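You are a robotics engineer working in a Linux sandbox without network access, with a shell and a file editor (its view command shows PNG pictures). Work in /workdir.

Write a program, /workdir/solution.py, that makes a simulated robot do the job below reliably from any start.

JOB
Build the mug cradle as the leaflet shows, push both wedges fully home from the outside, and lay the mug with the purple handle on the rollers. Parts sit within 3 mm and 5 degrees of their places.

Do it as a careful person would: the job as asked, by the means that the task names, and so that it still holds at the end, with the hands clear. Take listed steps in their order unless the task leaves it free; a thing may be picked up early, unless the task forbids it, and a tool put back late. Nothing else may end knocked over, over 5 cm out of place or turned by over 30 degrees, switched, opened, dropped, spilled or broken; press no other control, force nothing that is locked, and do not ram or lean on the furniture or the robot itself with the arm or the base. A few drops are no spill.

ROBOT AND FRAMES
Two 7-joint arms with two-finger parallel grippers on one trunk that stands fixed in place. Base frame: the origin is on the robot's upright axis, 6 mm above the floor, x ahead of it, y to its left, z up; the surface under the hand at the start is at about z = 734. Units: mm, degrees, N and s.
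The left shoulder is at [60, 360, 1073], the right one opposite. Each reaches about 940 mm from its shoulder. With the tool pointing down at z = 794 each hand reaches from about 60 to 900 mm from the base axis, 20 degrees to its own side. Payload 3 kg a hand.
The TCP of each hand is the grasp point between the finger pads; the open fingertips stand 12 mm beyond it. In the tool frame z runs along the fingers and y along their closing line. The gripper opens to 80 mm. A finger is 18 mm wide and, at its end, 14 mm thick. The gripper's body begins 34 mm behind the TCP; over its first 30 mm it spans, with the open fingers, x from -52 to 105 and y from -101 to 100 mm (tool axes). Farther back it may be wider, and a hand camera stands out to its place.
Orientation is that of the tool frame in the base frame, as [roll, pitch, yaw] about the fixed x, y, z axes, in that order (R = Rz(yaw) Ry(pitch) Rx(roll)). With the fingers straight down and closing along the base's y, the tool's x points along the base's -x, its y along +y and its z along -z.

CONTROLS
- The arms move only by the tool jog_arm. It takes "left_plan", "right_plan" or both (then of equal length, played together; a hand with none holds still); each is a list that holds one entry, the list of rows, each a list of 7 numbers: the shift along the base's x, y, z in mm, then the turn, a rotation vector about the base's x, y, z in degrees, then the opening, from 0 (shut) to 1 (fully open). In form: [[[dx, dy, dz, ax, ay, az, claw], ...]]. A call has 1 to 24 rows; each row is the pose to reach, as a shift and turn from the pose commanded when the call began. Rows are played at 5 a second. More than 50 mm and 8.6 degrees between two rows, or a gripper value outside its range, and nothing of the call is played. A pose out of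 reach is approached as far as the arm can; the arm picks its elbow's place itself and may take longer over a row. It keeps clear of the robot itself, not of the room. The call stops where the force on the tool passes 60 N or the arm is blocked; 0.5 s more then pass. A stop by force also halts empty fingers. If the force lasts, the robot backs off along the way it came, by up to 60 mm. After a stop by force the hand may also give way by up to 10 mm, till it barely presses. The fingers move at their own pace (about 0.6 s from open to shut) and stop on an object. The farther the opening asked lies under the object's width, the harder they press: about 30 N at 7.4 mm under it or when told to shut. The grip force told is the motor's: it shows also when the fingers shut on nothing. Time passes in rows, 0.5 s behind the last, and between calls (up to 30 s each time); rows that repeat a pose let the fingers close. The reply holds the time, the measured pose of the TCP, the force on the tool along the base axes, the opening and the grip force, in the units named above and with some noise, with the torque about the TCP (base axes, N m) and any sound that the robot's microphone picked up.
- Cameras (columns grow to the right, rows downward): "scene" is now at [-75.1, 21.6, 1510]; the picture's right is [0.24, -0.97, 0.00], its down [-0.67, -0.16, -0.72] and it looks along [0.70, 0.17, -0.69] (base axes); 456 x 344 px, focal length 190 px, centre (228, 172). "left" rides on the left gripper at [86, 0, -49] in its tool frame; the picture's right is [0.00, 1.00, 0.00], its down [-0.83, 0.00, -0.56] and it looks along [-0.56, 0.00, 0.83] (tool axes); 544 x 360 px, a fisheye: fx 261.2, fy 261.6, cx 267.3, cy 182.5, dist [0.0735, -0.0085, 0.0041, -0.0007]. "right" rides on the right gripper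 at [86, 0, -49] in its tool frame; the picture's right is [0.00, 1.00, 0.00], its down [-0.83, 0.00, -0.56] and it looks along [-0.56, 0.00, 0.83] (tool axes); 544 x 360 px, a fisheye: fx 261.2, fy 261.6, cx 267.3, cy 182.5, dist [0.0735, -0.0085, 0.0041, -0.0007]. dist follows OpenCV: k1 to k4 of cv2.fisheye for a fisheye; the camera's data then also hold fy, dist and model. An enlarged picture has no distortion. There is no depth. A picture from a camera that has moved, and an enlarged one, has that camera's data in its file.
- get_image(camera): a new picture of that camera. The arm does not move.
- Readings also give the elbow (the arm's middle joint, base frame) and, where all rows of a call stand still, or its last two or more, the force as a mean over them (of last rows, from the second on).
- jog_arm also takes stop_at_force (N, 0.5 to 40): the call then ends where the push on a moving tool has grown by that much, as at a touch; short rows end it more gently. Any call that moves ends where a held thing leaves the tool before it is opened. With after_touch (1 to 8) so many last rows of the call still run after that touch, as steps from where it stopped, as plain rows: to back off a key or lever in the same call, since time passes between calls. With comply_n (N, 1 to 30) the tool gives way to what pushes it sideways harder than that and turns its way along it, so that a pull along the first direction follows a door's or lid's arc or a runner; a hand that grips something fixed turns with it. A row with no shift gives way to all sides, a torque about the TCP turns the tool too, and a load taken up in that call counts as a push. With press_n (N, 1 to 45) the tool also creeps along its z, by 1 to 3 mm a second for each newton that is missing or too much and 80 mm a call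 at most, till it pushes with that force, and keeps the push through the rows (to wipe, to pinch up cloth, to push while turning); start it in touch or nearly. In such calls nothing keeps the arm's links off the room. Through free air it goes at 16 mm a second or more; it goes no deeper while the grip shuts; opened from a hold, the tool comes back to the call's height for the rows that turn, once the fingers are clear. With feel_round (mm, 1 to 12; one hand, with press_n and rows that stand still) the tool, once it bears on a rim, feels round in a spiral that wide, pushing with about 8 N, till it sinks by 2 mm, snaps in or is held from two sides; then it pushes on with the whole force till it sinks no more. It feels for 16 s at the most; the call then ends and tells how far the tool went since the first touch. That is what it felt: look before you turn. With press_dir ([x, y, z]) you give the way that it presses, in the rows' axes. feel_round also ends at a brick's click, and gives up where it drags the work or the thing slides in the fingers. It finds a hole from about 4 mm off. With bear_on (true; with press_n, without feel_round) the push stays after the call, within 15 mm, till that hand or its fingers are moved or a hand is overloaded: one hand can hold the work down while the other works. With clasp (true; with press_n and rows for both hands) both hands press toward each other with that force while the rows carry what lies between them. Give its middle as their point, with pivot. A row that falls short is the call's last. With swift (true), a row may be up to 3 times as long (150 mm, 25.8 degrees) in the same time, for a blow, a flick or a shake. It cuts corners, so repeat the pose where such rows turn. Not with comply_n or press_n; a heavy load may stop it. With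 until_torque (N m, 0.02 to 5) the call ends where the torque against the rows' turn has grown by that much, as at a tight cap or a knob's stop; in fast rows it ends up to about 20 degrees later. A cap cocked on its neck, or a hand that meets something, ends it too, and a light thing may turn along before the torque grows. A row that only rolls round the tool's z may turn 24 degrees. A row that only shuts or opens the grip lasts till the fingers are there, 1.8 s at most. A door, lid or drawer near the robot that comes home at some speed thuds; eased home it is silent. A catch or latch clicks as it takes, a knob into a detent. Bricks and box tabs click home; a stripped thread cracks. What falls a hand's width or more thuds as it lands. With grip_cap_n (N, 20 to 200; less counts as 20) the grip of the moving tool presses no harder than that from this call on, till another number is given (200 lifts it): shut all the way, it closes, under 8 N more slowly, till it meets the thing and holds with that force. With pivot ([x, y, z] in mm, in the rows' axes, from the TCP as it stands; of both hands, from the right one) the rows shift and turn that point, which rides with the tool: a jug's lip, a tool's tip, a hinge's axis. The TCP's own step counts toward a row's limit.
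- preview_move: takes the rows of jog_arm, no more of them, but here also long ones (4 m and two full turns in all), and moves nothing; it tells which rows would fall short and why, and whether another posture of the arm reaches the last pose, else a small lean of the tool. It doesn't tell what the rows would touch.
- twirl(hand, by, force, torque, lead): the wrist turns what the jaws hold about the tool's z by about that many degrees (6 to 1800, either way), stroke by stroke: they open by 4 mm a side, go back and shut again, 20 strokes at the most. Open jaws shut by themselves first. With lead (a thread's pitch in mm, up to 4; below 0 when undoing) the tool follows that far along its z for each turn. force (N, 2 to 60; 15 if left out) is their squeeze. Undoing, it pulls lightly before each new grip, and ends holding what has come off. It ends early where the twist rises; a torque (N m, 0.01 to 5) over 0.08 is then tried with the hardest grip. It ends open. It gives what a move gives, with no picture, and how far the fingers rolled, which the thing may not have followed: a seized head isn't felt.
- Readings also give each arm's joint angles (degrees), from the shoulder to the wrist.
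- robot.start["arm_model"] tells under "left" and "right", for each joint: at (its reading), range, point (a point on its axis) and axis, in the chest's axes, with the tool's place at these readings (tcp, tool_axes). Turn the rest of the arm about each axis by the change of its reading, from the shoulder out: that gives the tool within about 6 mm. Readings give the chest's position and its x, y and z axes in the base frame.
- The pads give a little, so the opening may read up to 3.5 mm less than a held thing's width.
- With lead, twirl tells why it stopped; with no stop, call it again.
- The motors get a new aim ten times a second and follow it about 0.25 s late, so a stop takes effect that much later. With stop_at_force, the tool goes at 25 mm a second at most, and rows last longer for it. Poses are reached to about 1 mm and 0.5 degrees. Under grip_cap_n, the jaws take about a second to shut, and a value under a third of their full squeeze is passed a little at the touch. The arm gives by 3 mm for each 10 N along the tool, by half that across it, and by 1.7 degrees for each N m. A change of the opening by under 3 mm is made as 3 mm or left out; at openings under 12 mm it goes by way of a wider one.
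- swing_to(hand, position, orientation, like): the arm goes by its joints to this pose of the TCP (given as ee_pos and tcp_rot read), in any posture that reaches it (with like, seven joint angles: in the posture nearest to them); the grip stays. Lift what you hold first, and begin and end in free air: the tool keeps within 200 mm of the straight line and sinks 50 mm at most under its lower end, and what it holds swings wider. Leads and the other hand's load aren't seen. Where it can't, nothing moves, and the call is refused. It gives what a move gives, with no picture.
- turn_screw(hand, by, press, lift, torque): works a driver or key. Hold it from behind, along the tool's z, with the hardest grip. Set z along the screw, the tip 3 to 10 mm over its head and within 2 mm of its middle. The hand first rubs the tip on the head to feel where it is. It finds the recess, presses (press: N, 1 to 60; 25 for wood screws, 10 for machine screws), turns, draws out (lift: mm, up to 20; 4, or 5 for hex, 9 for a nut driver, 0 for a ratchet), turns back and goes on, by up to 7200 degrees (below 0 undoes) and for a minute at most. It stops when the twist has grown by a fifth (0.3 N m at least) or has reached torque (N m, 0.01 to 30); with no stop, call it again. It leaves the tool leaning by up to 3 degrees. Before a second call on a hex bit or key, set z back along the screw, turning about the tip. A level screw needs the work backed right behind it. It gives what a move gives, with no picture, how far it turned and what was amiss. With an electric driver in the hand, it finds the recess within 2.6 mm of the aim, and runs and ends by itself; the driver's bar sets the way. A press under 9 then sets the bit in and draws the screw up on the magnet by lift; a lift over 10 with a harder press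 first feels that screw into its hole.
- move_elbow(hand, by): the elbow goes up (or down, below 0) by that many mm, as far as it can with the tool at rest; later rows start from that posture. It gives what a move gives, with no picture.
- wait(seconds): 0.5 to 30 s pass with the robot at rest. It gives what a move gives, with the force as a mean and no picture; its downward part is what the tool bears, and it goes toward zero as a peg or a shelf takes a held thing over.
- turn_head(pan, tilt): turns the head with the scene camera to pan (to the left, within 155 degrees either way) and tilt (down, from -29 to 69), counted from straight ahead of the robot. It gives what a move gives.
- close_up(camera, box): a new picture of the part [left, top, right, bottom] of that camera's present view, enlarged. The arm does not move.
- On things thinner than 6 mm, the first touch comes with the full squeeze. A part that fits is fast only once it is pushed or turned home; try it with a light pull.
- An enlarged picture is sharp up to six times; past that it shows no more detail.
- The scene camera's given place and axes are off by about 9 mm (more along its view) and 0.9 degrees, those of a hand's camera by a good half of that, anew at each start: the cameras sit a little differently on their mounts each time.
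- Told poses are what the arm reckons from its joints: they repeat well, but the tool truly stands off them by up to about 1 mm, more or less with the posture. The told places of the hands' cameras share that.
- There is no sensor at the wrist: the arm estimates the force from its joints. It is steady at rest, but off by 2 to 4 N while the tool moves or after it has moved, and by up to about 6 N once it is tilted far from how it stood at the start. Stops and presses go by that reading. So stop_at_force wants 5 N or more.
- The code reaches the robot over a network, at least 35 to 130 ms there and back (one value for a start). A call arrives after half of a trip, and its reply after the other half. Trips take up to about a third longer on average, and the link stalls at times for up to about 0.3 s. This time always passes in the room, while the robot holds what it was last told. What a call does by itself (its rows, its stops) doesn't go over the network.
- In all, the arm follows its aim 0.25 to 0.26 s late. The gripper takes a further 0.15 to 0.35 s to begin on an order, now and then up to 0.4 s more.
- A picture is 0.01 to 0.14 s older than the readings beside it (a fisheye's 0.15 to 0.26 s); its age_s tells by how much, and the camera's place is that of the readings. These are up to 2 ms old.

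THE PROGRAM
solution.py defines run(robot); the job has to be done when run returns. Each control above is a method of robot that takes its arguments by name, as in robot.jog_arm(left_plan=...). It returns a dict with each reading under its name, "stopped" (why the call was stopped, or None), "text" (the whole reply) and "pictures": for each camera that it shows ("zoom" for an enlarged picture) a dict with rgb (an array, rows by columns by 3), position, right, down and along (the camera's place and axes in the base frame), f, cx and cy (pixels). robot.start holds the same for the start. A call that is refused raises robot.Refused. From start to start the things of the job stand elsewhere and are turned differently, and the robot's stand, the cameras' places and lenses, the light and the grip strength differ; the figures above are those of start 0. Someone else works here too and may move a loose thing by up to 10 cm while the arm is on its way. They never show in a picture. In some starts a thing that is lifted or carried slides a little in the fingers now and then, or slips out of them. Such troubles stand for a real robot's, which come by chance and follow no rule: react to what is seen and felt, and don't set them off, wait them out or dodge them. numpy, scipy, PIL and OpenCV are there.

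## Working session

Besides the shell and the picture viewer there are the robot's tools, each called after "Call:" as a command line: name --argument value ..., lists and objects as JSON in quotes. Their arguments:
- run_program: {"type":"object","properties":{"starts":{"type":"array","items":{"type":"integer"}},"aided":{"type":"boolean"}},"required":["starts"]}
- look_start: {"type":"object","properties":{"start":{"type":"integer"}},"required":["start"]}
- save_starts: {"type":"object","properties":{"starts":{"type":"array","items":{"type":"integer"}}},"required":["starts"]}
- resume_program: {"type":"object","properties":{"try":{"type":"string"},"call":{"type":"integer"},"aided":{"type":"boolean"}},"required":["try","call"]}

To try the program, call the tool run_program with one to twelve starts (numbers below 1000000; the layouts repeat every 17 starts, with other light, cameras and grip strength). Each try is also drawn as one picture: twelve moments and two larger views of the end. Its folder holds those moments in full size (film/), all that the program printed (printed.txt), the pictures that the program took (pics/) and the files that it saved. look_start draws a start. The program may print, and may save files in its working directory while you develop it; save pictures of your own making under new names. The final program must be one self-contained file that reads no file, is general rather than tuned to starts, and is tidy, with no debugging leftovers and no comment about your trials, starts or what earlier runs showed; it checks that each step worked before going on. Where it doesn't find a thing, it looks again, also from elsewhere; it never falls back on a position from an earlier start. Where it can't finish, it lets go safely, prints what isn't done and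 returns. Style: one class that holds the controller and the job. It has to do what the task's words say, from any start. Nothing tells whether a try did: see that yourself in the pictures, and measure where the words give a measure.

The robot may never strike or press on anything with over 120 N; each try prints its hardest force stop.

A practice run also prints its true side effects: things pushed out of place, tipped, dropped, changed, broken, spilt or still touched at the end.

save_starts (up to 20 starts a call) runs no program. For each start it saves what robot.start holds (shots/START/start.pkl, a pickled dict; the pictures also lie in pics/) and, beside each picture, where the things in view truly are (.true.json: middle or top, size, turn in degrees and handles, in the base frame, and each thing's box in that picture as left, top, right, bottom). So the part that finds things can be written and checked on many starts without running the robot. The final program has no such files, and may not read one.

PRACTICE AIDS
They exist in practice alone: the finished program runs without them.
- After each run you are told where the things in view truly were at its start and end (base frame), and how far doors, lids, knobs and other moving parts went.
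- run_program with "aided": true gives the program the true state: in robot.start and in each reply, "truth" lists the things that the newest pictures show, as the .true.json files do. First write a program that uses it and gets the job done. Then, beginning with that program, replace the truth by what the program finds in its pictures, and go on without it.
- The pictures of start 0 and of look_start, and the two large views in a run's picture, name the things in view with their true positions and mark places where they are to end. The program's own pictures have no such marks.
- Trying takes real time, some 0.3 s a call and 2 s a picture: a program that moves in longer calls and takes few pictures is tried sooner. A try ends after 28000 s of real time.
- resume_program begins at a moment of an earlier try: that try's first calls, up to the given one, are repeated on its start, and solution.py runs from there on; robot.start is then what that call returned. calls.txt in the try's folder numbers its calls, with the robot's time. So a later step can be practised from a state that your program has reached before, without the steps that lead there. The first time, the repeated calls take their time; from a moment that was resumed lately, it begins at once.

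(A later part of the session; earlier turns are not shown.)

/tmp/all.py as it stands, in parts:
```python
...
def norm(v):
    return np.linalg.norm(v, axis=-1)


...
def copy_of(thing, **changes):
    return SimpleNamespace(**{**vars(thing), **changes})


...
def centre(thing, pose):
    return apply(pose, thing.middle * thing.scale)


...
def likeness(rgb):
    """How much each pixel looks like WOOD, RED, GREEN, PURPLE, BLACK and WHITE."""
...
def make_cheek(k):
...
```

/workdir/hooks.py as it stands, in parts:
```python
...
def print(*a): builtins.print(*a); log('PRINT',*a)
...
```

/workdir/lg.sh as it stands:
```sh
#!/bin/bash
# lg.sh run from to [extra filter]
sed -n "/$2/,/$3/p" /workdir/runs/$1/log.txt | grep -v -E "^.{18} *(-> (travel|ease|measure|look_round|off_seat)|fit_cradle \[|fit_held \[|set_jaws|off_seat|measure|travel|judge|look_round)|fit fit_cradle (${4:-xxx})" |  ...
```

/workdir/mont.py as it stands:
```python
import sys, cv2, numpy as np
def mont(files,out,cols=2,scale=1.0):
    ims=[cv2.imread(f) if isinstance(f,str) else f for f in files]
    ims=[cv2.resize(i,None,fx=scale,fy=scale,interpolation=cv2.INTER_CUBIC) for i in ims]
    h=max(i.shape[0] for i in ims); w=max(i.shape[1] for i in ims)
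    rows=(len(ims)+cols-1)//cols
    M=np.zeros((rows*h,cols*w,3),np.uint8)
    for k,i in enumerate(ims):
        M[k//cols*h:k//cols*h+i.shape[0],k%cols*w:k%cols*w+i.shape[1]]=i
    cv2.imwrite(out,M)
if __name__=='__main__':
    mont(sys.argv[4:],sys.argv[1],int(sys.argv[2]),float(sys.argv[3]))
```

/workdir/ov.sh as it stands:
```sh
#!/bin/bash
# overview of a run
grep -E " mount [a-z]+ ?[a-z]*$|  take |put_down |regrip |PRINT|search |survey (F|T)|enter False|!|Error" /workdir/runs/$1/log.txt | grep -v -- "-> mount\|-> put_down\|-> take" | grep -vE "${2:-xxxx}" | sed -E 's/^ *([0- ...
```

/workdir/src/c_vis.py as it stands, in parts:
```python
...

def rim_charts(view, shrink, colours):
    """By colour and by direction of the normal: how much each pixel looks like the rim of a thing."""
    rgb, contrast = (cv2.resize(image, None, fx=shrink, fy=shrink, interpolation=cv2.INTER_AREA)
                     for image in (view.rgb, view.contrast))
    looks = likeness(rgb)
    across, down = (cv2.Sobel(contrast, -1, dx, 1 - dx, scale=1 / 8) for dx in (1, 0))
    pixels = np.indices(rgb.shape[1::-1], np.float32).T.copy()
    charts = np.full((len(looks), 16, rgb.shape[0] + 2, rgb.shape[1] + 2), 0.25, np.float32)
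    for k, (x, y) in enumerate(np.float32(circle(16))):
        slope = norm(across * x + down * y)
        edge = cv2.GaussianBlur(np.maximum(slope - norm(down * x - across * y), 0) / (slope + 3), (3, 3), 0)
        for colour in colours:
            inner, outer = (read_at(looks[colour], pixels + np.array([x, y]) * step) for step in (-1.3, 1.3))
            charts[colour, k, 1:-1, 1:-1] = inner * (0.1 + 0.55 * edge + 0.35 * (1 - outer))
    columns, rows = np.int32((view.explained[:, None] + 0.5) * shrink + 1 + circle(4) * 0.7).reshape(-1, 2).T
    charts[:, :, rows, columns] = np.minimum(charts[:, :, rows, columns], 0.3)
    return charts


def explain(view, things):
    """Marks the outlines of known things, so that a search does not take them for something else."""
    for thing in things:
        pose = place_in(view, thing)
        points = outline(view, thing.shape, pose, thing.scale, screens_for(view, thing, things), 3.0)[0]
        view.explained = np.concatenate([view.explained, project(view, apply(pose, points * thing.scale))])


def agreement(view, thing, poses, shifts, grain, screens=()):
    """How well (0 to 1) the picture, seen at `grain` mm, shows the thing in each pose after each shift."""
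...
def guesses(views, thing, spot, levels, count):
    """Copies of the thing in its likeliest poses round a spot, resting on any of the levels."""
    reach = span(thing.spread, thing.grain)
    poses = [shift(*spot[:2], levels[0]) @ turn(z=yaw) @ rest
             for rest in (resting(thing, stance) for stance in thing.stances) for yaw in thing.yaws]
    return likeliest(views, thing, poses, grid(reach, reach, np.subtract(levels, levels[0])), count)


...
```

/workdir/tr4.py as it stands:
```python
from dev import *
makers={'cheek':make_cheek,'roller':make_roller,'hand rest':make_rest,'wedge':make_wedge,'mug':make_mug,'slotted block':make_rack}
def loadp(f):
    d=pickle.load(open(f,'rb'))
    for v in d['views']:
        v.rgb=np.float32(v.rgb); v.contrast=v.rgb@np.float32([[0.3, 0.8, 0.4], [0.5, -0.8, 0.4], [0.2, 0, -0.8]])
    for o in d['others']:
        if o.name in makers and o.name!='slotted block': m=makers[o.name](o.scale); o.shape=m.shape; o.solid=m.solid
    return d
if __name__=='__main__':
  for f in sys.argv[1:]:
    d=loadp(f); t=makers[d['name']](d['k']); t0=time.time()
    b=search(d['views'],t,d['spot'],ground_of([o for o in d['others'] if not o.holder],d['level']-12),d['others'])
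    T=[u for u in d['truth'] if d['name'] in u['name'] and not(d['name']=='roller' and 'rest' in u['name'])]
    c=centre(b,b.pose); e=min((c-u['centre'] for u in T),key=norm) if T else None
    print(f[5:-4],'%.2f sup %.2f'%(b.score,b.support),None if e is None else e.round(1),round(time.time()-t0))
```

```bash
cd /workdir && cat > held.sh <<'E'
grep -E "  held [0-9F]" runs/$1_*/log.txt | python3 -c "
import sys,re,numpy as np
n=0
for l in sys.stdin:
    n+=1
    if 'FAILED' in l: print(l.strip()); continue
    v=[np.array(x.split(),float) for x in re.findall(r'\[([^\]]*)\]',l) if ',' not in x]
    if np.abs(v[0]).max()>3 or np.abs(v[-1]).max()>${2:-4}: print(re.sub(' +',' ',l.strip()).replace('/log.txt','')[9:190])
print(n)"
E
bash held.sh 031; W=170 ./lg.sh 031_start11 " enter cheek" "enter False" base | head -24
```

```text
start6: 131 181.1 244 held 1 err [ 1.3 0.1 -0.1] yaw 1.0 tilt 0 d [-4. 0. 4.4 0. -0.2 0.1] from grip [-4. 0. 4.4 0. -0.2 0.1]
start6: 135 186.5 250 held 1 err [ 0.5 -0. 0.3] yaw 90.0 tilt 1 d [-0.1 0.2 0.1 0. 0.2 -0.1] from grip [-4.1 0.2 4.5 0. 0. 0.1]
start6: 349 489.0 657 held 1 err [-1.4 36.6 -0.1] yaw 64.0 tilt 0 d [-1. 0. -0.2 0.6 0.5 -0.9] from grip [-1. 0. -0.2 0.6 0.5 -0.9]
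start6: 392 565.5 753 held 2 err [-0. -1.7 -0. ] yaw 140.0 tilt 92 d [ 1.4 4.4 -4.4 1.5 -2. -1.7] from grip [ 1.4 4.4 -4.4 1.5 -2. -1.7]
start6: 399 571.2 765 held 2 err [ 0.4 -1.1 -0.1] yaw -15.0 tilt 90 d [-0.3 0.2 0.4 -0.1 0.1 0.2] from grip [ 1.6 4.1 -3.4 1.6 -2.2 -1.7]
start7: 332 438.0 611 held 2 err [ 0.4 -0.1 1.8] yaw 126.0 tilt 95 d [ 5. 4.7 -3.1 0.2 -3.1 -3.6] from grip [ 5. 4.7 -3.1 0.2 -3.1 -3.6]
start7: 336 441.5 617 held 2 err [ 0.3 -0.5 2.1] yaw 110.0 tilt 91 d [-0.4 -0.1 -0.3 -0.1 0.3 -0. ] from grip [ 4.6 4.6 -3.4 0.2 -2.9 -3.6]
start7: 339 443.8 624 held 2 err [ 0.4 -0.5 1. ] yaw 104.0 tilt 92 d [ 1.2 -0.4 0.3 -0.4 -2. -0.6] from grip [ 4.9 4.7 -3.4 0.2 -4.7 -4.1]
start7: 342 446.3 630 held 2 err [ 0.9 -0.4 0.7] yaw -5.0 tilt 90 d [ 0.2 0.4 -0.5 0. 0.2 -0.1] from grip [ 4.8 5.1 -3.7 0.2 -4.6 -4.1]
start7: 346 449.8 638 held 2 err [ 1. -0.8 0.7] yaw -58.0 tilt 90 d [ 0.5 -0.3 0.1 -0.1 -0. 0. ] from grip [ 4.8 4.7 -3.3 0. -4.7 -4.1]
start8: 332 433.4 605 held 1 err [ 30.2 -28.8 -0. ] yaw -31.0 tilt 0 d [ 0.1 -1. 0.1 -0.3 0.3 1.1] from grip [ 0.1 -1. 0.1 -0.3 0.3 1.1]
start9: 328 450.9 617 held 2 err [0.5 0.9 0.1] yaw 133.0 tilt 94 d [ 3.3 4.9 -7.3 1. -3.7 -3. ] from grip [ 3.3 4.9 -7.3 1. -3.7 -3. ]
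start9: 332 454.0 623 held 2 err [ 0.1 0.8 -0.2] yaw 109.0 tilt 91 d [-0.4 -0.1 0.3 0. -0.3 -0.1] from grip [ 2.8 4.8 -7.1 1. -4. -3.1]
start9: 335 456.5 630 held 2 err [-0.5 1.4 -0.7] yaw -92.0 tilt 90 d [ 1. -0.3 -0.4 -0.2 0. 0. ] from grip [ 3.5 4.7 -7.5 1. -4.1 -3.2]
start9: 339 459.9 638 held 2 err [-0.2 1.2 -0.3] yaw -44.0 tilt 90 d [-0. -0.1 0.7 -0.2 0.2 0.1] from grip [ 3. 4.8 -6.8 1. -4.2 -3.2]
264
87 enter cheek right cheek <[0. 0. 0.] x0 z[0.0, 0.0, 1.0]>
87 ease cheek <[790.6 -11.9 796.1] x4 z[-0.0, 0.0, 1.0]>
88 play left 3 [0.04, 0.29, -0.08] [0.15, -0.12, -0.02] F [0.7, 0.3, 0.4] open 8.4 j [22 52 11]
90 held 2 err [-0. 0.1 0.4] yaw -87.0 tilt 0 d [ 0.3 0.3 0.2 -0.1 -0.1 -0.1] from grip [ 0.4 0.6 -0.5 -0.1 0.3 0.4]
90 fit_cradle cheek <[790.8 -11.1 796.6] x4 z[-0.0, -0.0, 1.0]> sup 0.98/226 |err [-0.3 0. 0.7] yaw -87.0 tilt 0 d [-0.3 0.1 0.2 0.1 0. 0.1] 
90 ease cheek <[790.5 -11.7 793.6] x4 z[-0.0, 0.0, 1.0]>
91 play left 2 [0.09, 0.34, 0.18] [0.1, -0.17, -0.02] F [1.1, 0.5, 0.7] open 8.4 j [22 52 11]
91 ease cheek <[790.5 -11.7 777.7] x4 z[-0.0, 0.0, 1.0]>
92 ! {'stopped in row 2 (left hand)': 'the force on the tool changed by as much as was asked; the c'}
92 play left 3 [0.67, 0.05, 11.18] [0.0, -0.17, 0.08] F [1.1, 0.6, 0.8] open 8.4 j [22 53 11]
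94 held 2 err [-0.3 -0.5 -0.2] yaw -87.0 tilt 0 d [ 0.5 -0.1 -0.3 0.1 -0.2 -0.3] from grip [ 0.6 0.7 -0.5 0. 0.1 0.3]
94 fit_cradle cheek <[791.5 -11.8 789.2] x4 z[-0.01, -0.0, 1.0]> sup 0.97/192 |err [-0.7 -0.7 0.2] yaw -87.0 tilt 0 d [-0.5 -0.1 0.4 0.1 0. 0.2] 
95 play left 3 [-0.63, -0.37, -0.08] [0.04, 0.38, -0.01] F [0.4, 1.4, -0.3] open 8.4 j [22 52 11]
95 -> enter False cpu 0.8
97 enter cheek right cheek <[0. 0. 0.] x0 z[0.0, 0.0, 1.0]>
97 ease cheek <[791.3 -12. 796.1] x4 z[-0.0, 0.0, 1.0]>
98 play left 2 [-0.38, 0.23, 0.43] [0.2, 0.14, -0.2] F [0.2, 0.7, 0.5] open 8.4 j [22 53 11]
100 held 2 err [ 0.3 0.3 -0. ] yaw -87.0 tilt 0 d [ 0.4 -0.1 -0.6 -0.2 -0. -0.2] from grip [ 0.9 0.7 -0.5 -0.1 0.1 0.4]
100 fit_cradle cheek <[790.7 -11.9 796.1] x3 z[0.0, -0.0, 1.0]> sup 0.96/219 |err [-0.1 0.1 0.2] yaw -87.0 tilt 0 d [-0.4 -0.1 0.3 0.1 0. 0.1] 
100 ease cheek <[791.2 -11.9 793.6] x4 z[-0.0, 0.0, 1.0]>
101 play left 2 [-0.22, 0.19, 0.24] [0.12, 0.13, -0.28] F [0.2, 0.7, 0.6] open 8.4 j [22 53 11]
101 ease cheek <[791.2 -11.9 777.7] x4 z[-0.0, 0.0, 1.0]>
102 play left 3 [-0.23, 0.2, 0.44] [0.13, 0.03, -0.28] F [0.4, 0.0, 0.3] open 8.4 j [22 54 11]
104 held 2 err [-0.5 0.4 0.4] yaw -87.0 tilt 0 d [ 0.6 0.1 0.2 -0. -0.2 -0.1] from grip [ 1.1 0.6 -0.1 -0. -0.1 0.3]
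```

Call:
run_program --starts '[107,118,102,103,104,114]' --aided true

```text
start 107: the program ran to its end; ended at 558 s after 401 calls; force stops 0; side effects: none; picture: runs/032_start107/film.png
truly, at the start (base frame, mm): cradle cheek middle [763.0, 202.0, 811.0], turned -89.0 degrees; rubber roller middle [771.0, -158.0, 764.0], turned 1.0 degrees; locking wedge middle [534.0, 97.0, 747.0], turned 80.0 degrees; cradle cheek middle [764.0, 146.0, 811.0], turned -89.0 degrees; rubber roller middle [772.0, -214.0, 764.0], turned 1.0 degrees; locking wedge middle [662.0, -222.0, 759.0], turned -3.0 degrees; hand rest middle [612.0, -12.0, 756.0], turned -87.0 degrees; blank mug with a purple handle middle [692.0, 341.0, 794.0], turned 71.0 degrees; roller rest middle [771.0, -186.0, 752.0], turned -89.0 degrees; cradle parts board middle [712.0, -11.0, 743.0], turned -89.0 degrees; cradle base middle [748.0, -11.0, 758.0], turned -89.0 degrees; slotted block middle [778.0, 174.0, 756.0], turned -89.0 degrees
truly, at the end (base frame, mm): cradle cheek middle [746.0, 50.0, 813.0], turned -89.0 degrees; rubber roller middle [787.0, -10.0, 784.0], turned 90.0 degrees; locking wedge middle [694.0, 48.0, 863.0], turned 91.0 degrees; cradle cheek middle [747.0, -71.0, 813.0], turned -89.0 degrees; rubber roller middle [734.0, -11.0, 784.0], turned 90.0 degrees; locking wedge middle [694.0, -72.0, 863.0], turned -90.0 degrees; hand rest middle [693.0, -11.0, 852.0], turned -90.0 degrees; blank mug with a purple handle middle [761.0, -11.0, 846.0], turned -4.0 degrees
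right wedge: the wedge has slipped out of the fingers
The cradle is built and the mug lies on it.
clock 557.8 calls 401 real 704

start 118: the program ran to its end; ended at 1212 s after 897 calls; force stops 0; side effects: none; picture: runs/032_start118/film.png
truly, at the start (base frame, mm): cradle cheek middle [846.0, 231.0, 819.0], turned -91.0 degrees; rubber roller middle [842.0, -158.0, 771.0], turned -1.0 degrees; locking wedge middle [729.0, 158.0, 766.0], turned 97.0 degrees; cradle cheek middle [844.0, 174.0, 819.0], turned -91.0 degrees; rubber roller middle [841.0, -218.0, 771.0], turned -1.0 degrees; locking wedge middle [814.0, -257.0, 766.0], turned -36.0 degrees; hand rest middle [685.0, 6.0, 763.0], turned -89.0 degrees; blank mug with a purple handle middle [706.0, 318.0, 801.0], turned -103.0 degrees; roller rest middle [842.0, -188.0, 759.0], turned -91.0 degrees; cradle parts board middle [787.0, 4.0, 750.0], turned -91.0 degrees; cradle base middle [824.0, 3.0, 765.0], turned -91.0 degrees; slotted block middle [859.0, 202.0, 763.0], turned -91.0 degrees
truly, at the end (base frame, mm): cradle cheek middle [711.0, -154.0, 815.0], turned -61.0 degrees; rubber roller middle [842.0, -158.0, 771.0], turned -1.0 degrees; locking wedge middle [641.0, -114.0, 766.0], turned 59.0 degrees; cradle cheek middle [822.0, -42.0, 779.0], turned -78.0 degrees; rubber roller middle [841.0, -218.0, 771.0], turned -1.0 degrees; locking wedge middle [814.0, -257.0, 766.0], turned -36.0 degrees; hand rest middle [685.0, 6.0, 763.0], turned -89.0 degrees; blank mug with a purple handle middle [669.0, 323.0, 801.0], turned -107.0 degrees
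right cheek: the cheek has slipped out of the fingers
right cheek: it does not go in
right cheek: the left hand does not get there
right cheek: it does not go in
right cheek: it does not go in
right cheek: it does not go in
right cheek: it does not go in
right cheek: the cheek has slipped out of the fingers
right cheek: it does not go in
right cheek: it does not go in
right cheek: it does not go in
right cheek: it does not go in
right cheek: it does not go in
the right cheek could not be put in place
Not done: right cheek, left cheek, rear roller, front roller, hand rest, right wedge, left wedge, mug
clock 1212.3 calls 897 real 2057

start 102: the program ran to its end; ended at 648 s after 411 calls; force stops 0; side effects: none; picture: runs/032_start102/film.png
truly, at the start (base frame, mm): cradle cheek middle [757.0, 303.0, 810.0], turned -86.0 degrees; rubber roller middle [788.0, -86.0, 762.0], turned 4.0 degrees; locking wedge middle [627.0, 324.0, 756.0], turned -119.0 degrees; cradle cheek middle [761.0, 245.0, 810.0], turned -86.0 degrees; rubber roller middle [792.0, -138.0, 762.0], turned 4.0 degrees; locking wedge middle [598.0, 203.0, 756.0], turned -76.0 degrees; hand rest middle [621.0, 66.0, 753.0], turned -84.0 degrees; blank mug with a purple handle middle [668.0, 436.0, 793.0], turned 4.0 degrees; slotted block middle [773.0, 275.0, 754.0], turned -86.0 degrees; cradle parts board middle [720.0, 72.0, 740.0], turned -86.0 degrees; cradle base middle [756.0, 75.0, 756.0], turned -86.0 degrees; roller rest middle [790.0, -112.0, 750.0], turned -86.0 degrees
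truly, at the end (base frame, mm): cradle cheek middle [750.0, 137.0, 812.0], turned -86.0 degrees; rubber roller middle [797.0, 77.0, 783.0], turned 94.0 degrees; locking wedge middle [695.0, 133.0, 865.0], turned 94.0 degrees; cradle cheek middle [758.0, 12.0, 812.0], turned -86.0 degrees; rubber roller middle [741.0, 73.0, 783.0], turned 94.0 degrees; locking wedge middle [704.0, 9.0, 865.0], turned -86.0 degrees; hand rest middle [700.0, 71.0, 853.0], turned -86.0 degrees; blank mug with a purple handle middle [644.0, 22.0, 801.0], turned -157.0 degrees
mug: the mug has slipped out of the fingers
mug: there is no way to take it
mug: there is no way to take it
mug: there is no way to take it
mug: there is no way to take it
mug: there is no way to take it
mug: there is no way to take it
mug: there is no way to take it
mug: there is no way to take it
mug: there is no way to take it
mug: there is no way to take it
mug: there is no way to take it
mug: there is no way to take it
the mug could not be put in place
Not done: mug
clock 648.3 calls 411 real 737

start 103: the program ran to its end; ended at 460 s after 330 calls; force stops 0; side effects: none; picture: runs/032_start103/film.png
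truly, at the start (base frame, mm): cradle cheek middle [774.0, 284.0, 810.0], turned -88.0 degrees; rubber roller middle [792.0, -83.0, 761.0], turned 2.0 degrees; locking wedge middle [617.0, 295.0, 756.0], turned 179.0 degrees; cradle cheek middle [776.0, 225.0, 810.0], turned -88.0 degrees; rubber roller middle [807.0, -143.0, 761.0], turned -177.0 degrees; locking wedge middle [562.0, -24.0, 752.0], turned -154.0 degrees; hand rest middle [630.0, 61.0, 753.0], turned -86.0 degrees; blank mug with a purple handle middle [699.0, 390.0, 793.0], turned -115.0 degrees; slotted block middle [790.0, 255.0, 753.0], turned -88.0 degrees; roller rest middle [793.0, -113.0, 749.0], turned -88.0 degrees; cradle parts board middle [730.0, 64.0, 739.0], turned -88.0 degrees; cradle base middle [765.0, 65.0, 755.0], turned -88.0 degrees
truly, at the end (base frame, mm): cradle cheek middle [761.0, 128.0, 812.0], turned -88.0 degrees; rubber roller middle [805.0, 67.0, 783.0], turned 92.0 degrees; locking wedge middle [706.0, 126.0, 865.0], turned 92.0 degrees; cradle cheek middle [765.0, 2.0, 812.0], turned -88.0 degrees; rubber roller middle [750.0, 65.0, 783.0], turned -88.0 degrees; locking wedge middle [709.0, 1.0, 865.0], turned -89.0 degrees; hand rest middle [708.0, 63.0, 853.0], turned -89.0 degrees; blank mug with a purple handle middle [778.0, 66.0, 848.0], turned -167.0 degrees
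The cradle is built and the mug lies on it.
clock 459.7 calls 330 real 595

start 104: the program ran to its end; ended at 519 s after 371 calls; force stops 0; side effects: none; picture: runs/032_start104/film.png
truly, at the start (base frame, mm): cradle cheek middle [802.0, 158.0, 820.0], turned -92.0 degrees; rubber roller middle [796.0, -210.0, 771.0], turned -2.0 degrees; locking wedge middle [569.0, -85.0, 747.0], turned 82.0 degrees; cradle cheek middle [800.0, 98.0, 820.0], turned -92.0 degrees; rubber roller middle [794.0, -263.0, 771.0], turned -2.0 degrees; locking wedge middle [816.0, -330.0, 765.0], turned -105.0 degrees; hand rest middle [644.0, -54.0, 762.0], turned -90.0 degrees; blank mug with a purple handle middle [710.0, 300.0, 803.0], turned -114.0 degrees; slotted block middle [816.0, 127.0, 763.0], turned -92.0 degrees; roller rest middle [795.0, -236.0, 758.0], turned -92.0 degrees; cradle parts board middle [744.0, -57.0, 749.0], turned -92.0 degrees; cradle base middle [779.0, -58.0, 765.0], turned -92.0 degrees
truly, at the end (base frame, mm): cradle cheek middle [779.0, 5.0, 822.0], turned -92.0 degrees; rubber roller middle [820.0, -59.0, 792.0], turned 88.0 degrees; locking wedge middle [723.0, 7.0, 876.0], turned 88.0 degrees; cradle cheek middle [774.0, -122.0, 822.0], turned -92.0 degrees; rubber roller middle [764.0, -58.0, 792.0], turned 88.0 degrees; locking wedge middle [718.0, -120.0, 876.0], turned -92.0 degrees; hand rest middle [721.0, -56.0, 864.0], turned -92.0 degrees; blank mug with a purple handle middle [792.0, -58.0, 858.0], turned -67.0 degrees
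left wedge: the wedge is no longer where it was
The cradle is built and the mug lies on it.
clock 519.2 calls 371 real 645

start 114: the program ran to its end; ended at 553 s after 386 calls; force stops 0; side effects: none; picture: runs/032_start114/film.png
truly, at the start (base frame, mm): cradle cheek middle [786.0, 311.0, 821.0], turned -83.0 degrees; rubber roller middle [917.0, -148.0, 770.0], turned -171.0 degrees; locking wedge middle [613.0, 294.0, 769.0], turned 76.0 degrees; cradle cheek middle [793.0, 255.0, 821.0], turned -83.0 degrees; rubber roller middle [841.0, -110.0, 774.0], turned 7.0 degrees; locking wedge middle [638.0, -136.0, 769.0], turned 99.0 degrees; hand rest middle [660.0, 78.0, 766.0], turned -81.0 degrees; blank mug with a purple handle middle [690.0, 418.0, 804.0], turned 176.0 degrees; slotted block middle [803.0, 285.0, 767.0], turned -83.0 degrees; roller rest middle [838.0, -80.0, 762.0], turned -83.0 degrees; cradle parts board middle [760.0, 90.0, 753.0], turned -83.0 degrees; cradle base middle [795.0, 94.0, 768.0], turned -83.0 degrees
truly, at the end (base frame, mm): cradle cheek middle [786.0, 154.0, 823.0], turned -83.0 degrees; rubber roller middle [780.0, 93.0, 795.0], turned -83.0 degrees; locking wedge middle [734.0, 147.0, 873.0], turned 97.0 degrees; cradle cheek middle [800.0, 34.0, 823.0], turned -83.0 degrees; rubber roller middle [834.0, 99.0, 795.0], turned 97.0 degrees; locking wedge middle [747.0, 28.0, 873.0], turned -83.0 degrees; hand rest middle [740.0, 88.0, 862.0], turned -83.0 degrees; blank mug with a purple handle middle [807.0, 95.0, 856.0], turned -164.0 degrees
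The cradle is built and the mug lies on it.
clock 552.7 calls 386 real 693
```

```bash
cd /workdir && W=165 ./ov.sh 032_start118 "changed by as much|search 0.[789].* (wedge|mug|hand|roll|slot)|survey True" | head -50
```

```text
69 mount right cheek
69 take left cheek ns
78 ! {'stopped in row 9 (left hand)': 'the held thing left the tool; the commanded pose is now the '}
78 PRINT right cheek: the cheek has slipped out of the fingers
91 search 0.42 cheek <[ 947.9 -113.3 766.3] x-95 z[-0.48, 0.15, 0.86]> sup 0.52/102 |err [112.1 -49. 24.9] yaw -124.0 tilt 90
101 search 0.47 cheek <[ 956.4 -139.4 756.5] x78 z[-0.71, 0.27, 0.65]> sup 0.54/82 |err [106.2 -98. 9.9] yaw -124.0 tilt 90
107 search 0.29 cheek <[891.4 406.9 743.9] x0 z[0.11, -0.19, 0.98]> sup 0.25/67 |err [ 35.9 167.3 -29. ] yaw -91.0 tilt 0
113 search 0.57 cheek <[837.7 -2.2 777.7] x-11 z[-0.19, -0.98, 0.0]> sup 0.76/203 |err [-0.1 -1.3 -1.1] yaw -124.0 tilt 90
123 search 0.33 cheek <[ 842. -185.3 766.5] x-1 z[-0.01, -0.87, 0.49]> sup 0.41/86 |err [ 12. -181.9 9.9] yaw -124.0 tilt 90
129 search 0.44 cheek <[991.3 127.4 756.8] x80 z[-0.47, 0.18, 0.86]> sup 0.58/66 |err [ 121.3 -109.7 -21.2] yaw -91.0 tilt 0
135 search 0.40 cheek <[840.3 411.7 764.6] x177 z[0.07, 0.48, 0.87]> sup 0.37/122 |err [ 11.9 202.1 -15.3] yaw -91.0 tilt 0
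141 search 0.60 cheek <[ 954.6 -102.9 760.9] x81 z[-0.78, 0.21, 0.59]> sup 0.64/103 |err [101.9 -64.4 11. ] yaw -124.0 tilt 90
151 search 0.61 cheek <[ 970.9 -144.9 747. ] x-87 z[-0.83, -0.1, 0.55]> sup 0.67/103 |err [117.2 -92.2 -5.5] yaw -124.0 tilt 90
151 take left wedge ns
158 put_down wedge <[ 642.9 -110. 754.8] x-121 >
174 take left cheek ns
198 -> enter False
208 -> enter False
218 -> enter False
228 -> enter False
228 PRINT right cheek: it does not go in
247 ! {'left hand out of reach, approached as far as the arm can': 'row 3 (row 3: the arm is stretched; short by 2.0 mm and 8.0 '}
249 ! {'left hand out of reach, approached as far as the arm can': 'row 1 (row 1: the arm is stretched; short by 5.0 mm and 4.0 '}
250 PRINT right cheek: the left hand does not get there
251 ! {'left hand out of reach, approached as far as the arm can': 'row 2 (row 2: the arm is stretched; short by 10.0 mm and 0.0'}
260 put_down cheek <[ 699.2 -162.6 768.5] x-31 >
275 search 0.74 cheek <[ 700.3 -164.7 768.6] x-31 > sup 0.93/226 |err [-0. -1.2 -0.7] yaw -121.0 tilt 0
275 take right cheek ns
300 -> enter False
310 -> enter False
320 -> enter False
330 -> enter False
330 PRINT right cheek: it does not go in
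358 -> enter False
368 -> enter False
378 -> enter False
388 -> enter False
388 PRINT right cheek: it does not go in
397 put_down cheek <[ 720.6 -268.7 768.6] x29 >
408 search 0.79 cheek <[ 720.4 -269.1 768.6] x29 > sup 0.93/229 |err [-0.4 -1. -0.7] yaw -61.0 tilt 0
408 take right cheek ns
434 -> enter False
444 -> enter False
454 -> enter False
464 -> enter False
464 PRINT right cheek: it does not go in
492 -> enter False
502 -> enter False
512 -> enter False
522 -> enter False
```

```bash
cd /workdir && W=170 ./lg.sh 032_start102 "mount mug" "no way" "base|cheek|roller|hand|wedge" | grep -v "  play\|face\|-> \|holds\|park" | head -50; grep TRUTH runs/032_start102/log.txt | grep -o "{'name': 'blank mug[^}]*}"
```

```text
287 mount mug
287 advance mug
287 find_missing mug
287 plan mug mug
287 take left mug ns
288 play left 7 [-0.17, 0.1, -0.1] [-0.05, -0.19, 0.06] F [-0.2, 0.7, 0.1] open 18.7 j [-21 24 18]
289 play left 2 [0.03, 0.1, 0.48] [-0.05, -0.19, 0.16] F [-0.7, 0.2, 1.1] open 18.7 j [-20 26 17]
289 recheck left mug
290 fit recheck mug <[687. 435.9 745.6] x-176 z[0.0, -0.0, 1.0]> sup 0.93/198 |err [-1.5 -1.7 -0.3] yaw 4.0 tilt 0 d [ 0.8 0.6 -0.2 -0.1 0.1 0.1] 
291 play left 2 [-0.51, -0.23, -0.07] [-0.15, -0.08, 0.06] F [-1.3, 0.8, 0.0] open 18.7 j [-19 29 16]
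292 play left 2 [0.17, 0.78, -0.37] [-0.15, -0.08, 0.06] F [-0.5, 0.9, -1.3] open 18.7 j [-19 32 15]
293 play left 3 [0.12, 0.55, -0.16] [-0.01, -0.1, 0.04] F [-0.9, 0.5, -1.1] open 5.1 j [-18 32 15]
293 carry_out plan(left,7,cost 7.8,place <[615.9 7.3 745.6] x124 z[0.0, -0.0, 1.0]>)
293 put_down mug <[615.9 7.3 745.6] x124 z[0.0, -0.0, 1.0]>
293 carry mug <[615.9 7.3 770.6] x124 z[0.0, -0.0, 1.0]>
294 play right 13 [-0.4, 0.0, 0.31] [0.09, 0.05, -0.3] F [1.5, 1.5, -1.3] open 80.1 j [-16 -25 -4]
295 play left 7 [-0.02, -0.22, -0.26] [-0.06, 0.51, 0.03] F [-0.3, 0.0, -3.0] open 5.1 j [-21 17 18]
296 play left 18 [-0.41, 0.23, -0.46] [-0.15, -0.01, 0.08] F [-1.5, 1.3, -2.3] open 4.8 j [ 0 23 38]
297 play left 6 [0.69, -0.17, -0.28] [-0.14, -0.11, 0.08] F [0.1, 1.5, -3.0] open 4.8 j [ 4 35 31]
297 watch_held mug [left]
298 held 1 err [-2.7 -0.2 -0.1] yaw -55.0 tilt 0 d [ 1.4 2.3 -0.5 0. -0.2 0.6] from grip [ 1.4 2.3 -0.5 0. -0.2 0.6]
299 play left 2 [-0.22, -0.52, -0.08] [-0.1, -0.08, 0.06] F [-1.3, 0.8, -2.7] open 5.1 j [ 6 37 29]
299 let_go mug
300 play left 3 [-0.15, -0.37, -0.05] [0.42, 0.08, 0.04] F [-1.4, 0.1, 0.2] open 13.0 j [ 6 37 29]
301 play left 5 [0.19, -0.06, 0.56] [0.29, 0.06, 0.03] F [-0.4, 1.0, 0.3] open 13.0 j [ 4 33 32]
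301 lose mug
301 advance mug
301 find_missing mug
301 find mug
301 examine mug [601.6 23.4 816.1] 0
302 play left 11 [0.23, -0.12, -0.0] [-0.0, 0.0, -0.04] F [0.6, 2.8, -1.4] open 80.1 j [14 36 23]
304 play left 10 [0.23, 0.0, -0.01] [-0.21, 0.19, -0.18] F [-1.7, -0.2, -0.4] open 80.1 j [17 5 21]
306 play left 14 [-0.36, 0.23, 0.39] [-0.05, -0.21, -0.09] F [-0.2, 0.9, -0.3] open 80.1 j [ 0 7 23]
307 search 0.80 mug <[614.6 6.8 745.5] x125 z[0.0, -0.01, 1.0]> sup 0.95/413 |err [-1.1 0.5 -0.5] yaw -56.0 tilt 0 cpu 3
307 plan mug mug
307 take right mug ns
308 play left 11 [0.1, 0.5, 0.31] [-0.06, -0.31, 0.1] F [-0.6, 0.1, -0.1] open 80.1 j [-27 -25 5]
309 play right 21 [-0.45, 0.57, -0.09] [0.02, 0.26, -0.14] F [2.2, 0.2, 0.2] open 26.4 j [32 53 33]
310 play right 2 [-0.05, 0.27, 0.05] [0.18, 0.09, -0.11] F [2.0, 2.3, 1.0] open 26.4 j [32 56 33]
310 recheck right mug
311 fit recheck mug <[614.4 8.2 745.4] x125 z[0.01, -0.0, 1.0]> sup 0.94/238 |err [-1. 2.1 -0.5] yaw -56.0 tilt 0 d [ 1.3 -0.7 -0.5 0.3 -0.2 -0.1] 
312 play right 2 [0.33, 0.2, -0.19] [0.1, 0.16, 0.03] F [1.2, 2.7, 0.7] open 26.4 j [30 57 32]
313 play right 2 [0.1, -0.23, 0.38] [0.1, 0.16, 0.03] F [0.6, 3.4, 1.4] open 26.4 j [29 58 31]
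314 play right 3 [0.07, -0.16, 0.27] [0.19, -0.01, 0.06] F [0.5, 3.2, 1.5] open 12.5 j [29 58 31]
314 carry_out plan(right,180,cost 3.7,place None)
314 insert plan(right,180,cost 3.7,place None) mug
315 play right 19 [0.52, -0.42, 0.3] [0.03, -0.05, -0.18] F [0.7, -0.2, -3.9] open 12.5 j [-28 70 68]
315 approach mug mug <[0. 0. 0.] x0 z[0.0, 0.0, 1.0]>
315 carry mug <[764.7 121.9 926.5] x0 z[0.07, -1.0, 0.0]>
316 ! {'stopped in row 5 (right hand)': 'the held thing left the tool; the commanded pose is now the '}
{'name': 'blank mug with a purple handle', 'centre': [644.0, 22.0, 801.0], 'size': [121.0, 80.0, 94.0], 'yaw': -157.0, 'tilt': 90, 'foot_top_z': [729.0, 872.0]}
```

```bash
cd /workdir && grep " search " runs/032_start102/log.txt | tail -1 | cut -c1-220; ls runs/032_start102/ov | grep search_mug; python3 mont.py /tmp/m.png 1 0.8 $(ls runs/032_start102/ov/*search_mug.jpg | tail -1) runs/032_start118/ov/0091_search_cheek.jpg $(ls runs/032_start118/ov/029[0-9]_fit_cradle*.jpg | tail -1)
```

```text
 331  477.8   575         search 0.66 mug <[612.   60.5 784.2] x22 z[0.38, -0.92, 0.01]> sup 0.89/247 |err [  4.1   2.6 -23. ] yaw -157.0 tilt 90 cpu 2
0037_search_mug.jpg
0037_search_mug.pkl
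0307_search_mug.jpg
0307_search_mug.pkl
0331_search_mug.jpg
0331_search_mug.pkl
```

View /tmp/m.png

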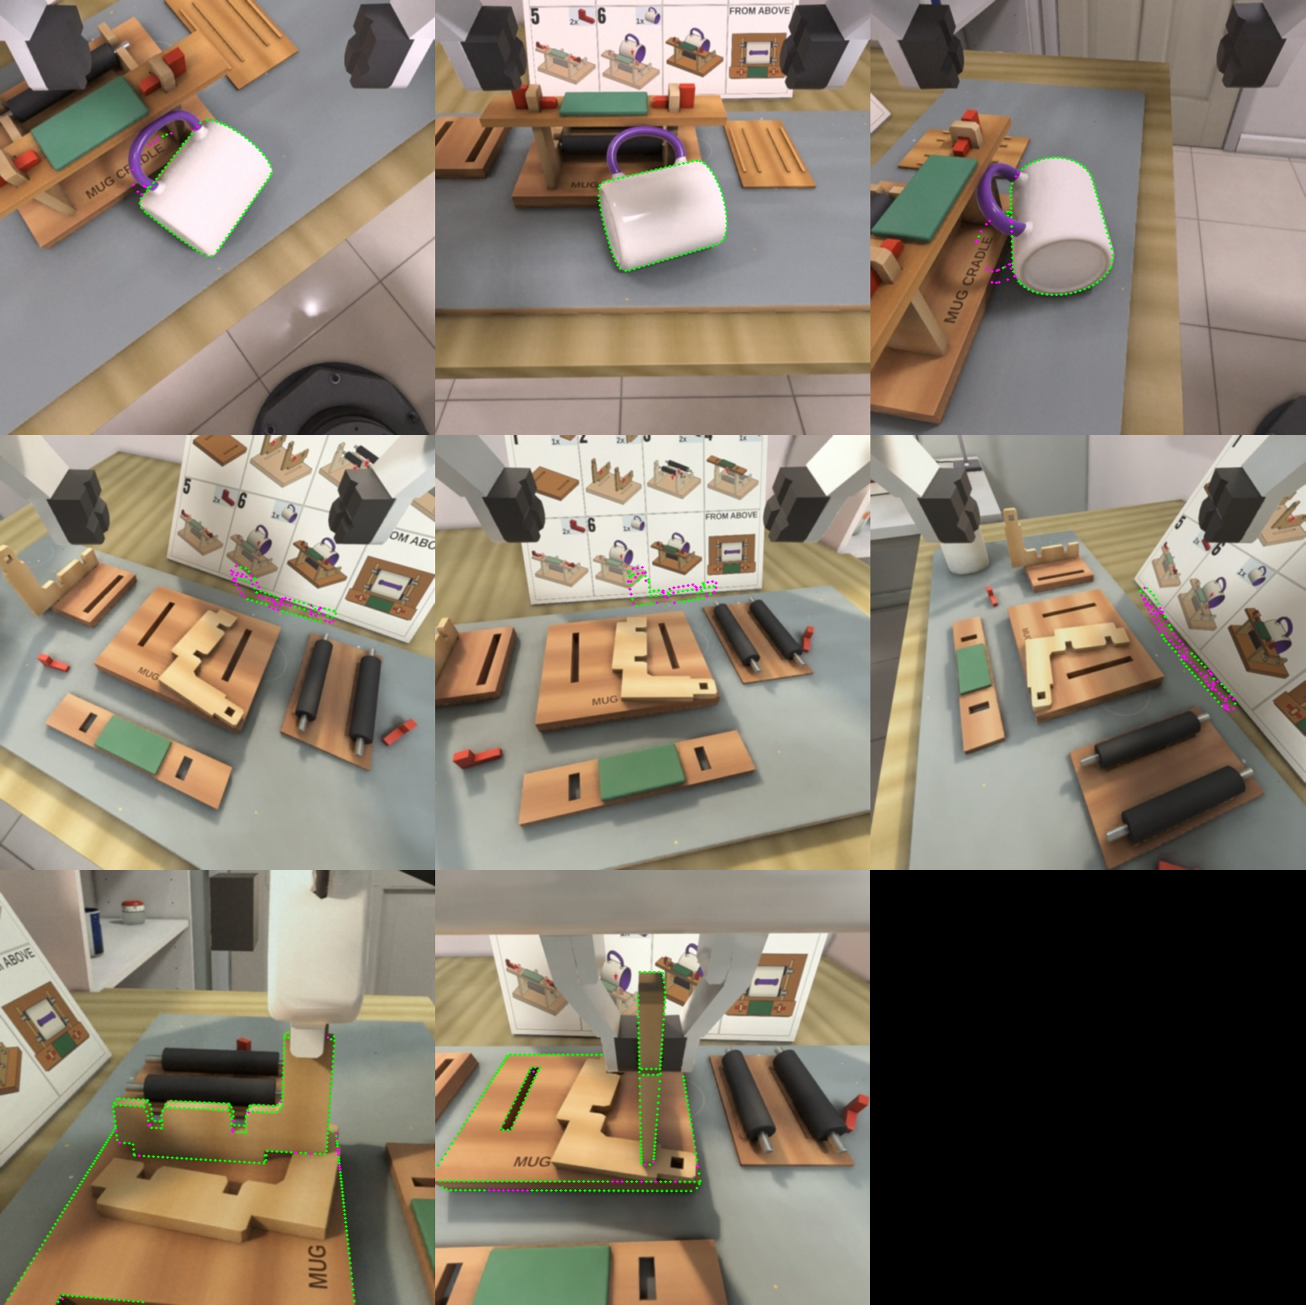

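```bash
cd /workdir && ls runs/*/ov/*search_cheek.pkl | wc -l; cat > t10.py <<'E'
from tr4 import *
from mont import mont
ims=[]
for f in ['028_start9/ov/0088','029_start11/ov/0091','032_start118/ov/0091']:
    d=loadp(f'runs/{f}_search_cheek.pkl')
    for v in d['views'][:1]:
        rgb=cv2.GaussianBlur(v.rgb,(0,0),1); red,blue=(np.log((rgb[...,c]+4)/(rgb[...,1]+4)) for c in (0,2))
        hue=np.degrees(np.arctan2(red,-blue))
        ims+= [np.uint8(v.rgb)[::-1,::-1,::-1].copy(), cv2.applyColorMap(np.uint8(np.clip(hue/70*255,0,255)),cv2.COLORMAP_JET)[::-1,::-1].copy()*(likeness(v.rgb)[0]>.5)[::-1,::-1,None].astype(np.uint8)]
mont(ims[::2]+ims[1::2],'/tmp/m.png',3)
im=cv2.imread('/tmp/m.png'); cv2.imwrite('/tmp/m.png',cv2.resize(im,None,fx=.7,fy=.7,interpolation=cv2.INTER_AREA))
E
python3 t10.py
```

```text
21
```

View /tmp/m.png

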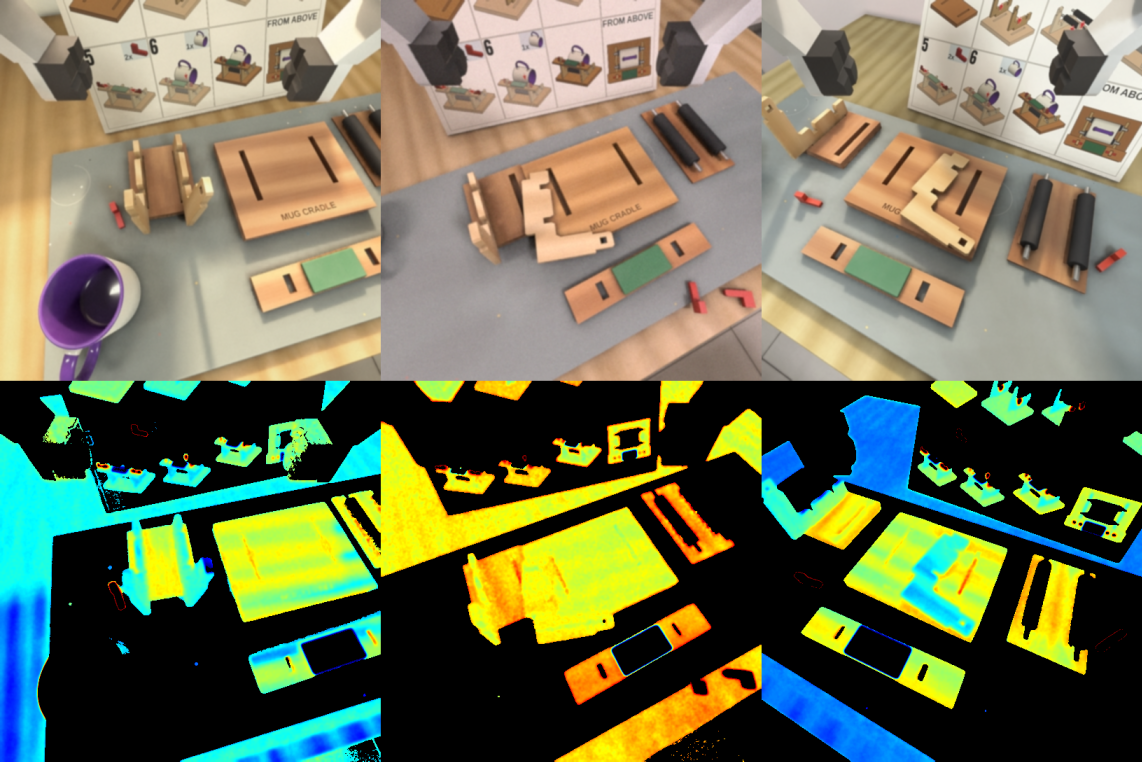

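```bash
cd /workdir && cat > t10.py <<'E'
from tr4 import *
import dev,re
src=open('src/c_vis.py').read()
base_src=src[src.index('def rim_charts'):src.index('def explain')]
def variant(expr,soft):
    exec(base_src.replace("inner * (0.1 + 0.55 * edge + 0.35 * (1 - outer))",expr).replace("slope + 3",f"slope + {soft}"),agreement.__globals__)
for name,expr,soft,grain in [('old',"inner * (0.1 + 0.55 * edge + 0.35 * (1 - outer))",3,4),('edge',"inner*(0.1+0.9*edge)",3,4),('edge',"inner*(0.1+0.9*edge)",3,3)]:
  variant(expr,soft)
  for f in ['028_start9/ov/0088','028_start9/ov/0110','029_start11/ov/0091','032_start118/ov/0091','032_start118/ov/0101','032_start118/ov/0113']:
    d=loadp(f'runs/{f}_search_cheek.pkl'); t=copy_of(make_cheek(d['k']),grain=grain,spread=90); views=d['views']; t0=time.time()
    for v in views: explain(v,[o for o in d['others'] if t.colour in o.shape.colours])
    L=d['level']; G=guesses(views,t,d['spot'],[L-12,L,L+5,L+19],60)
    T=[u['centre'] for u in d['truth'] if 'cheek' in u['name']]
    ok=[min(norm(centre(t,g.pose)-c) for c in T)<9 for g in G]
    print(name,grain,f,'rank',ok.index(True) if any(ok) else None,'true %.2f'%max([g.score for g,o in zip(G,ok) if o]+[0]),'false %.2f'%max(g.score for g,o in zip(G,ok) if not o),centre(t,G[ok.index(False)].pose).round(),round(time.time()-t0))
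E
python3 t10.py
```

```text
old 4 028_start9/ov/0088 rank 7 true 0.36 false 0.38 [876. 212. 780.] 5
old 4 028_start9/ov/0110 rank 1 true 0.39 false 0.39 [872. 235. 780.] 5
old 4 029_start11/ov/0091 rank 0 true 0.42 false 0.42 [849. 129. 830.] 5
old 4 032_start118/ov/0091 rank 11 true 0.35 false 0.40 [913.  35. 793.] 5
old 4 032_start118/ov/0101 rank None true 0.00 false 0.36 [ 831. -219.  788.] 5
old 4 032_start118/ov/0113 rank 0 true 0.35 false 0.35 [913.  55. 759.] 6
edge 4 028_start9/ov/0088 rank 0 true 0.42 false 0.40 [794. 255. 811.] 5
edge 4 028_start9/ov/0110 rank 0 true 0.43 false 0.40 [794. 255. 811.] 5
edge 4 029_start11/ov/0091 rank 0 true 0.48 false 0.43 [736.  59. 799.] 4
edge 4 032_start118/ov/0091 rank 0 true 0.48 false 0.40 [816. -39. 793.] 4
edge 4 032_start118/ov/0101 rank None true 0.00 false 0.33 [ 827. -180.  802.] 5
edge 4 032_start118/ov/0113 rank 0 true 0.49 false 0.42 [827. -35. 764.] 5
edge 3 028_start9/ov/0088 rank 0 true 0.45 false 0.41 [792. 255. 811.] 7
edge 3 028_start9/ov/0110 rank 0 true 0.45 false 0.39 [792. 255. 811.] 8
edge 3 029_start11/ov/0091 rank 0 true 0.56 false 0.42 [830.  26. 799.] 8
edge 3 032_start118/ov/0091 rank 0 true 0.53 false 0.41 [739. -22. 796.] 8
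edge 3 032_start118/ov/0101 rank None true 0.00 false 0.33 [ 828. -180.  802.] 7
edge 3 032_start118/ov/0113 rank 0 true 0.51 false 0.41 [829. -34. 764.] 8
```

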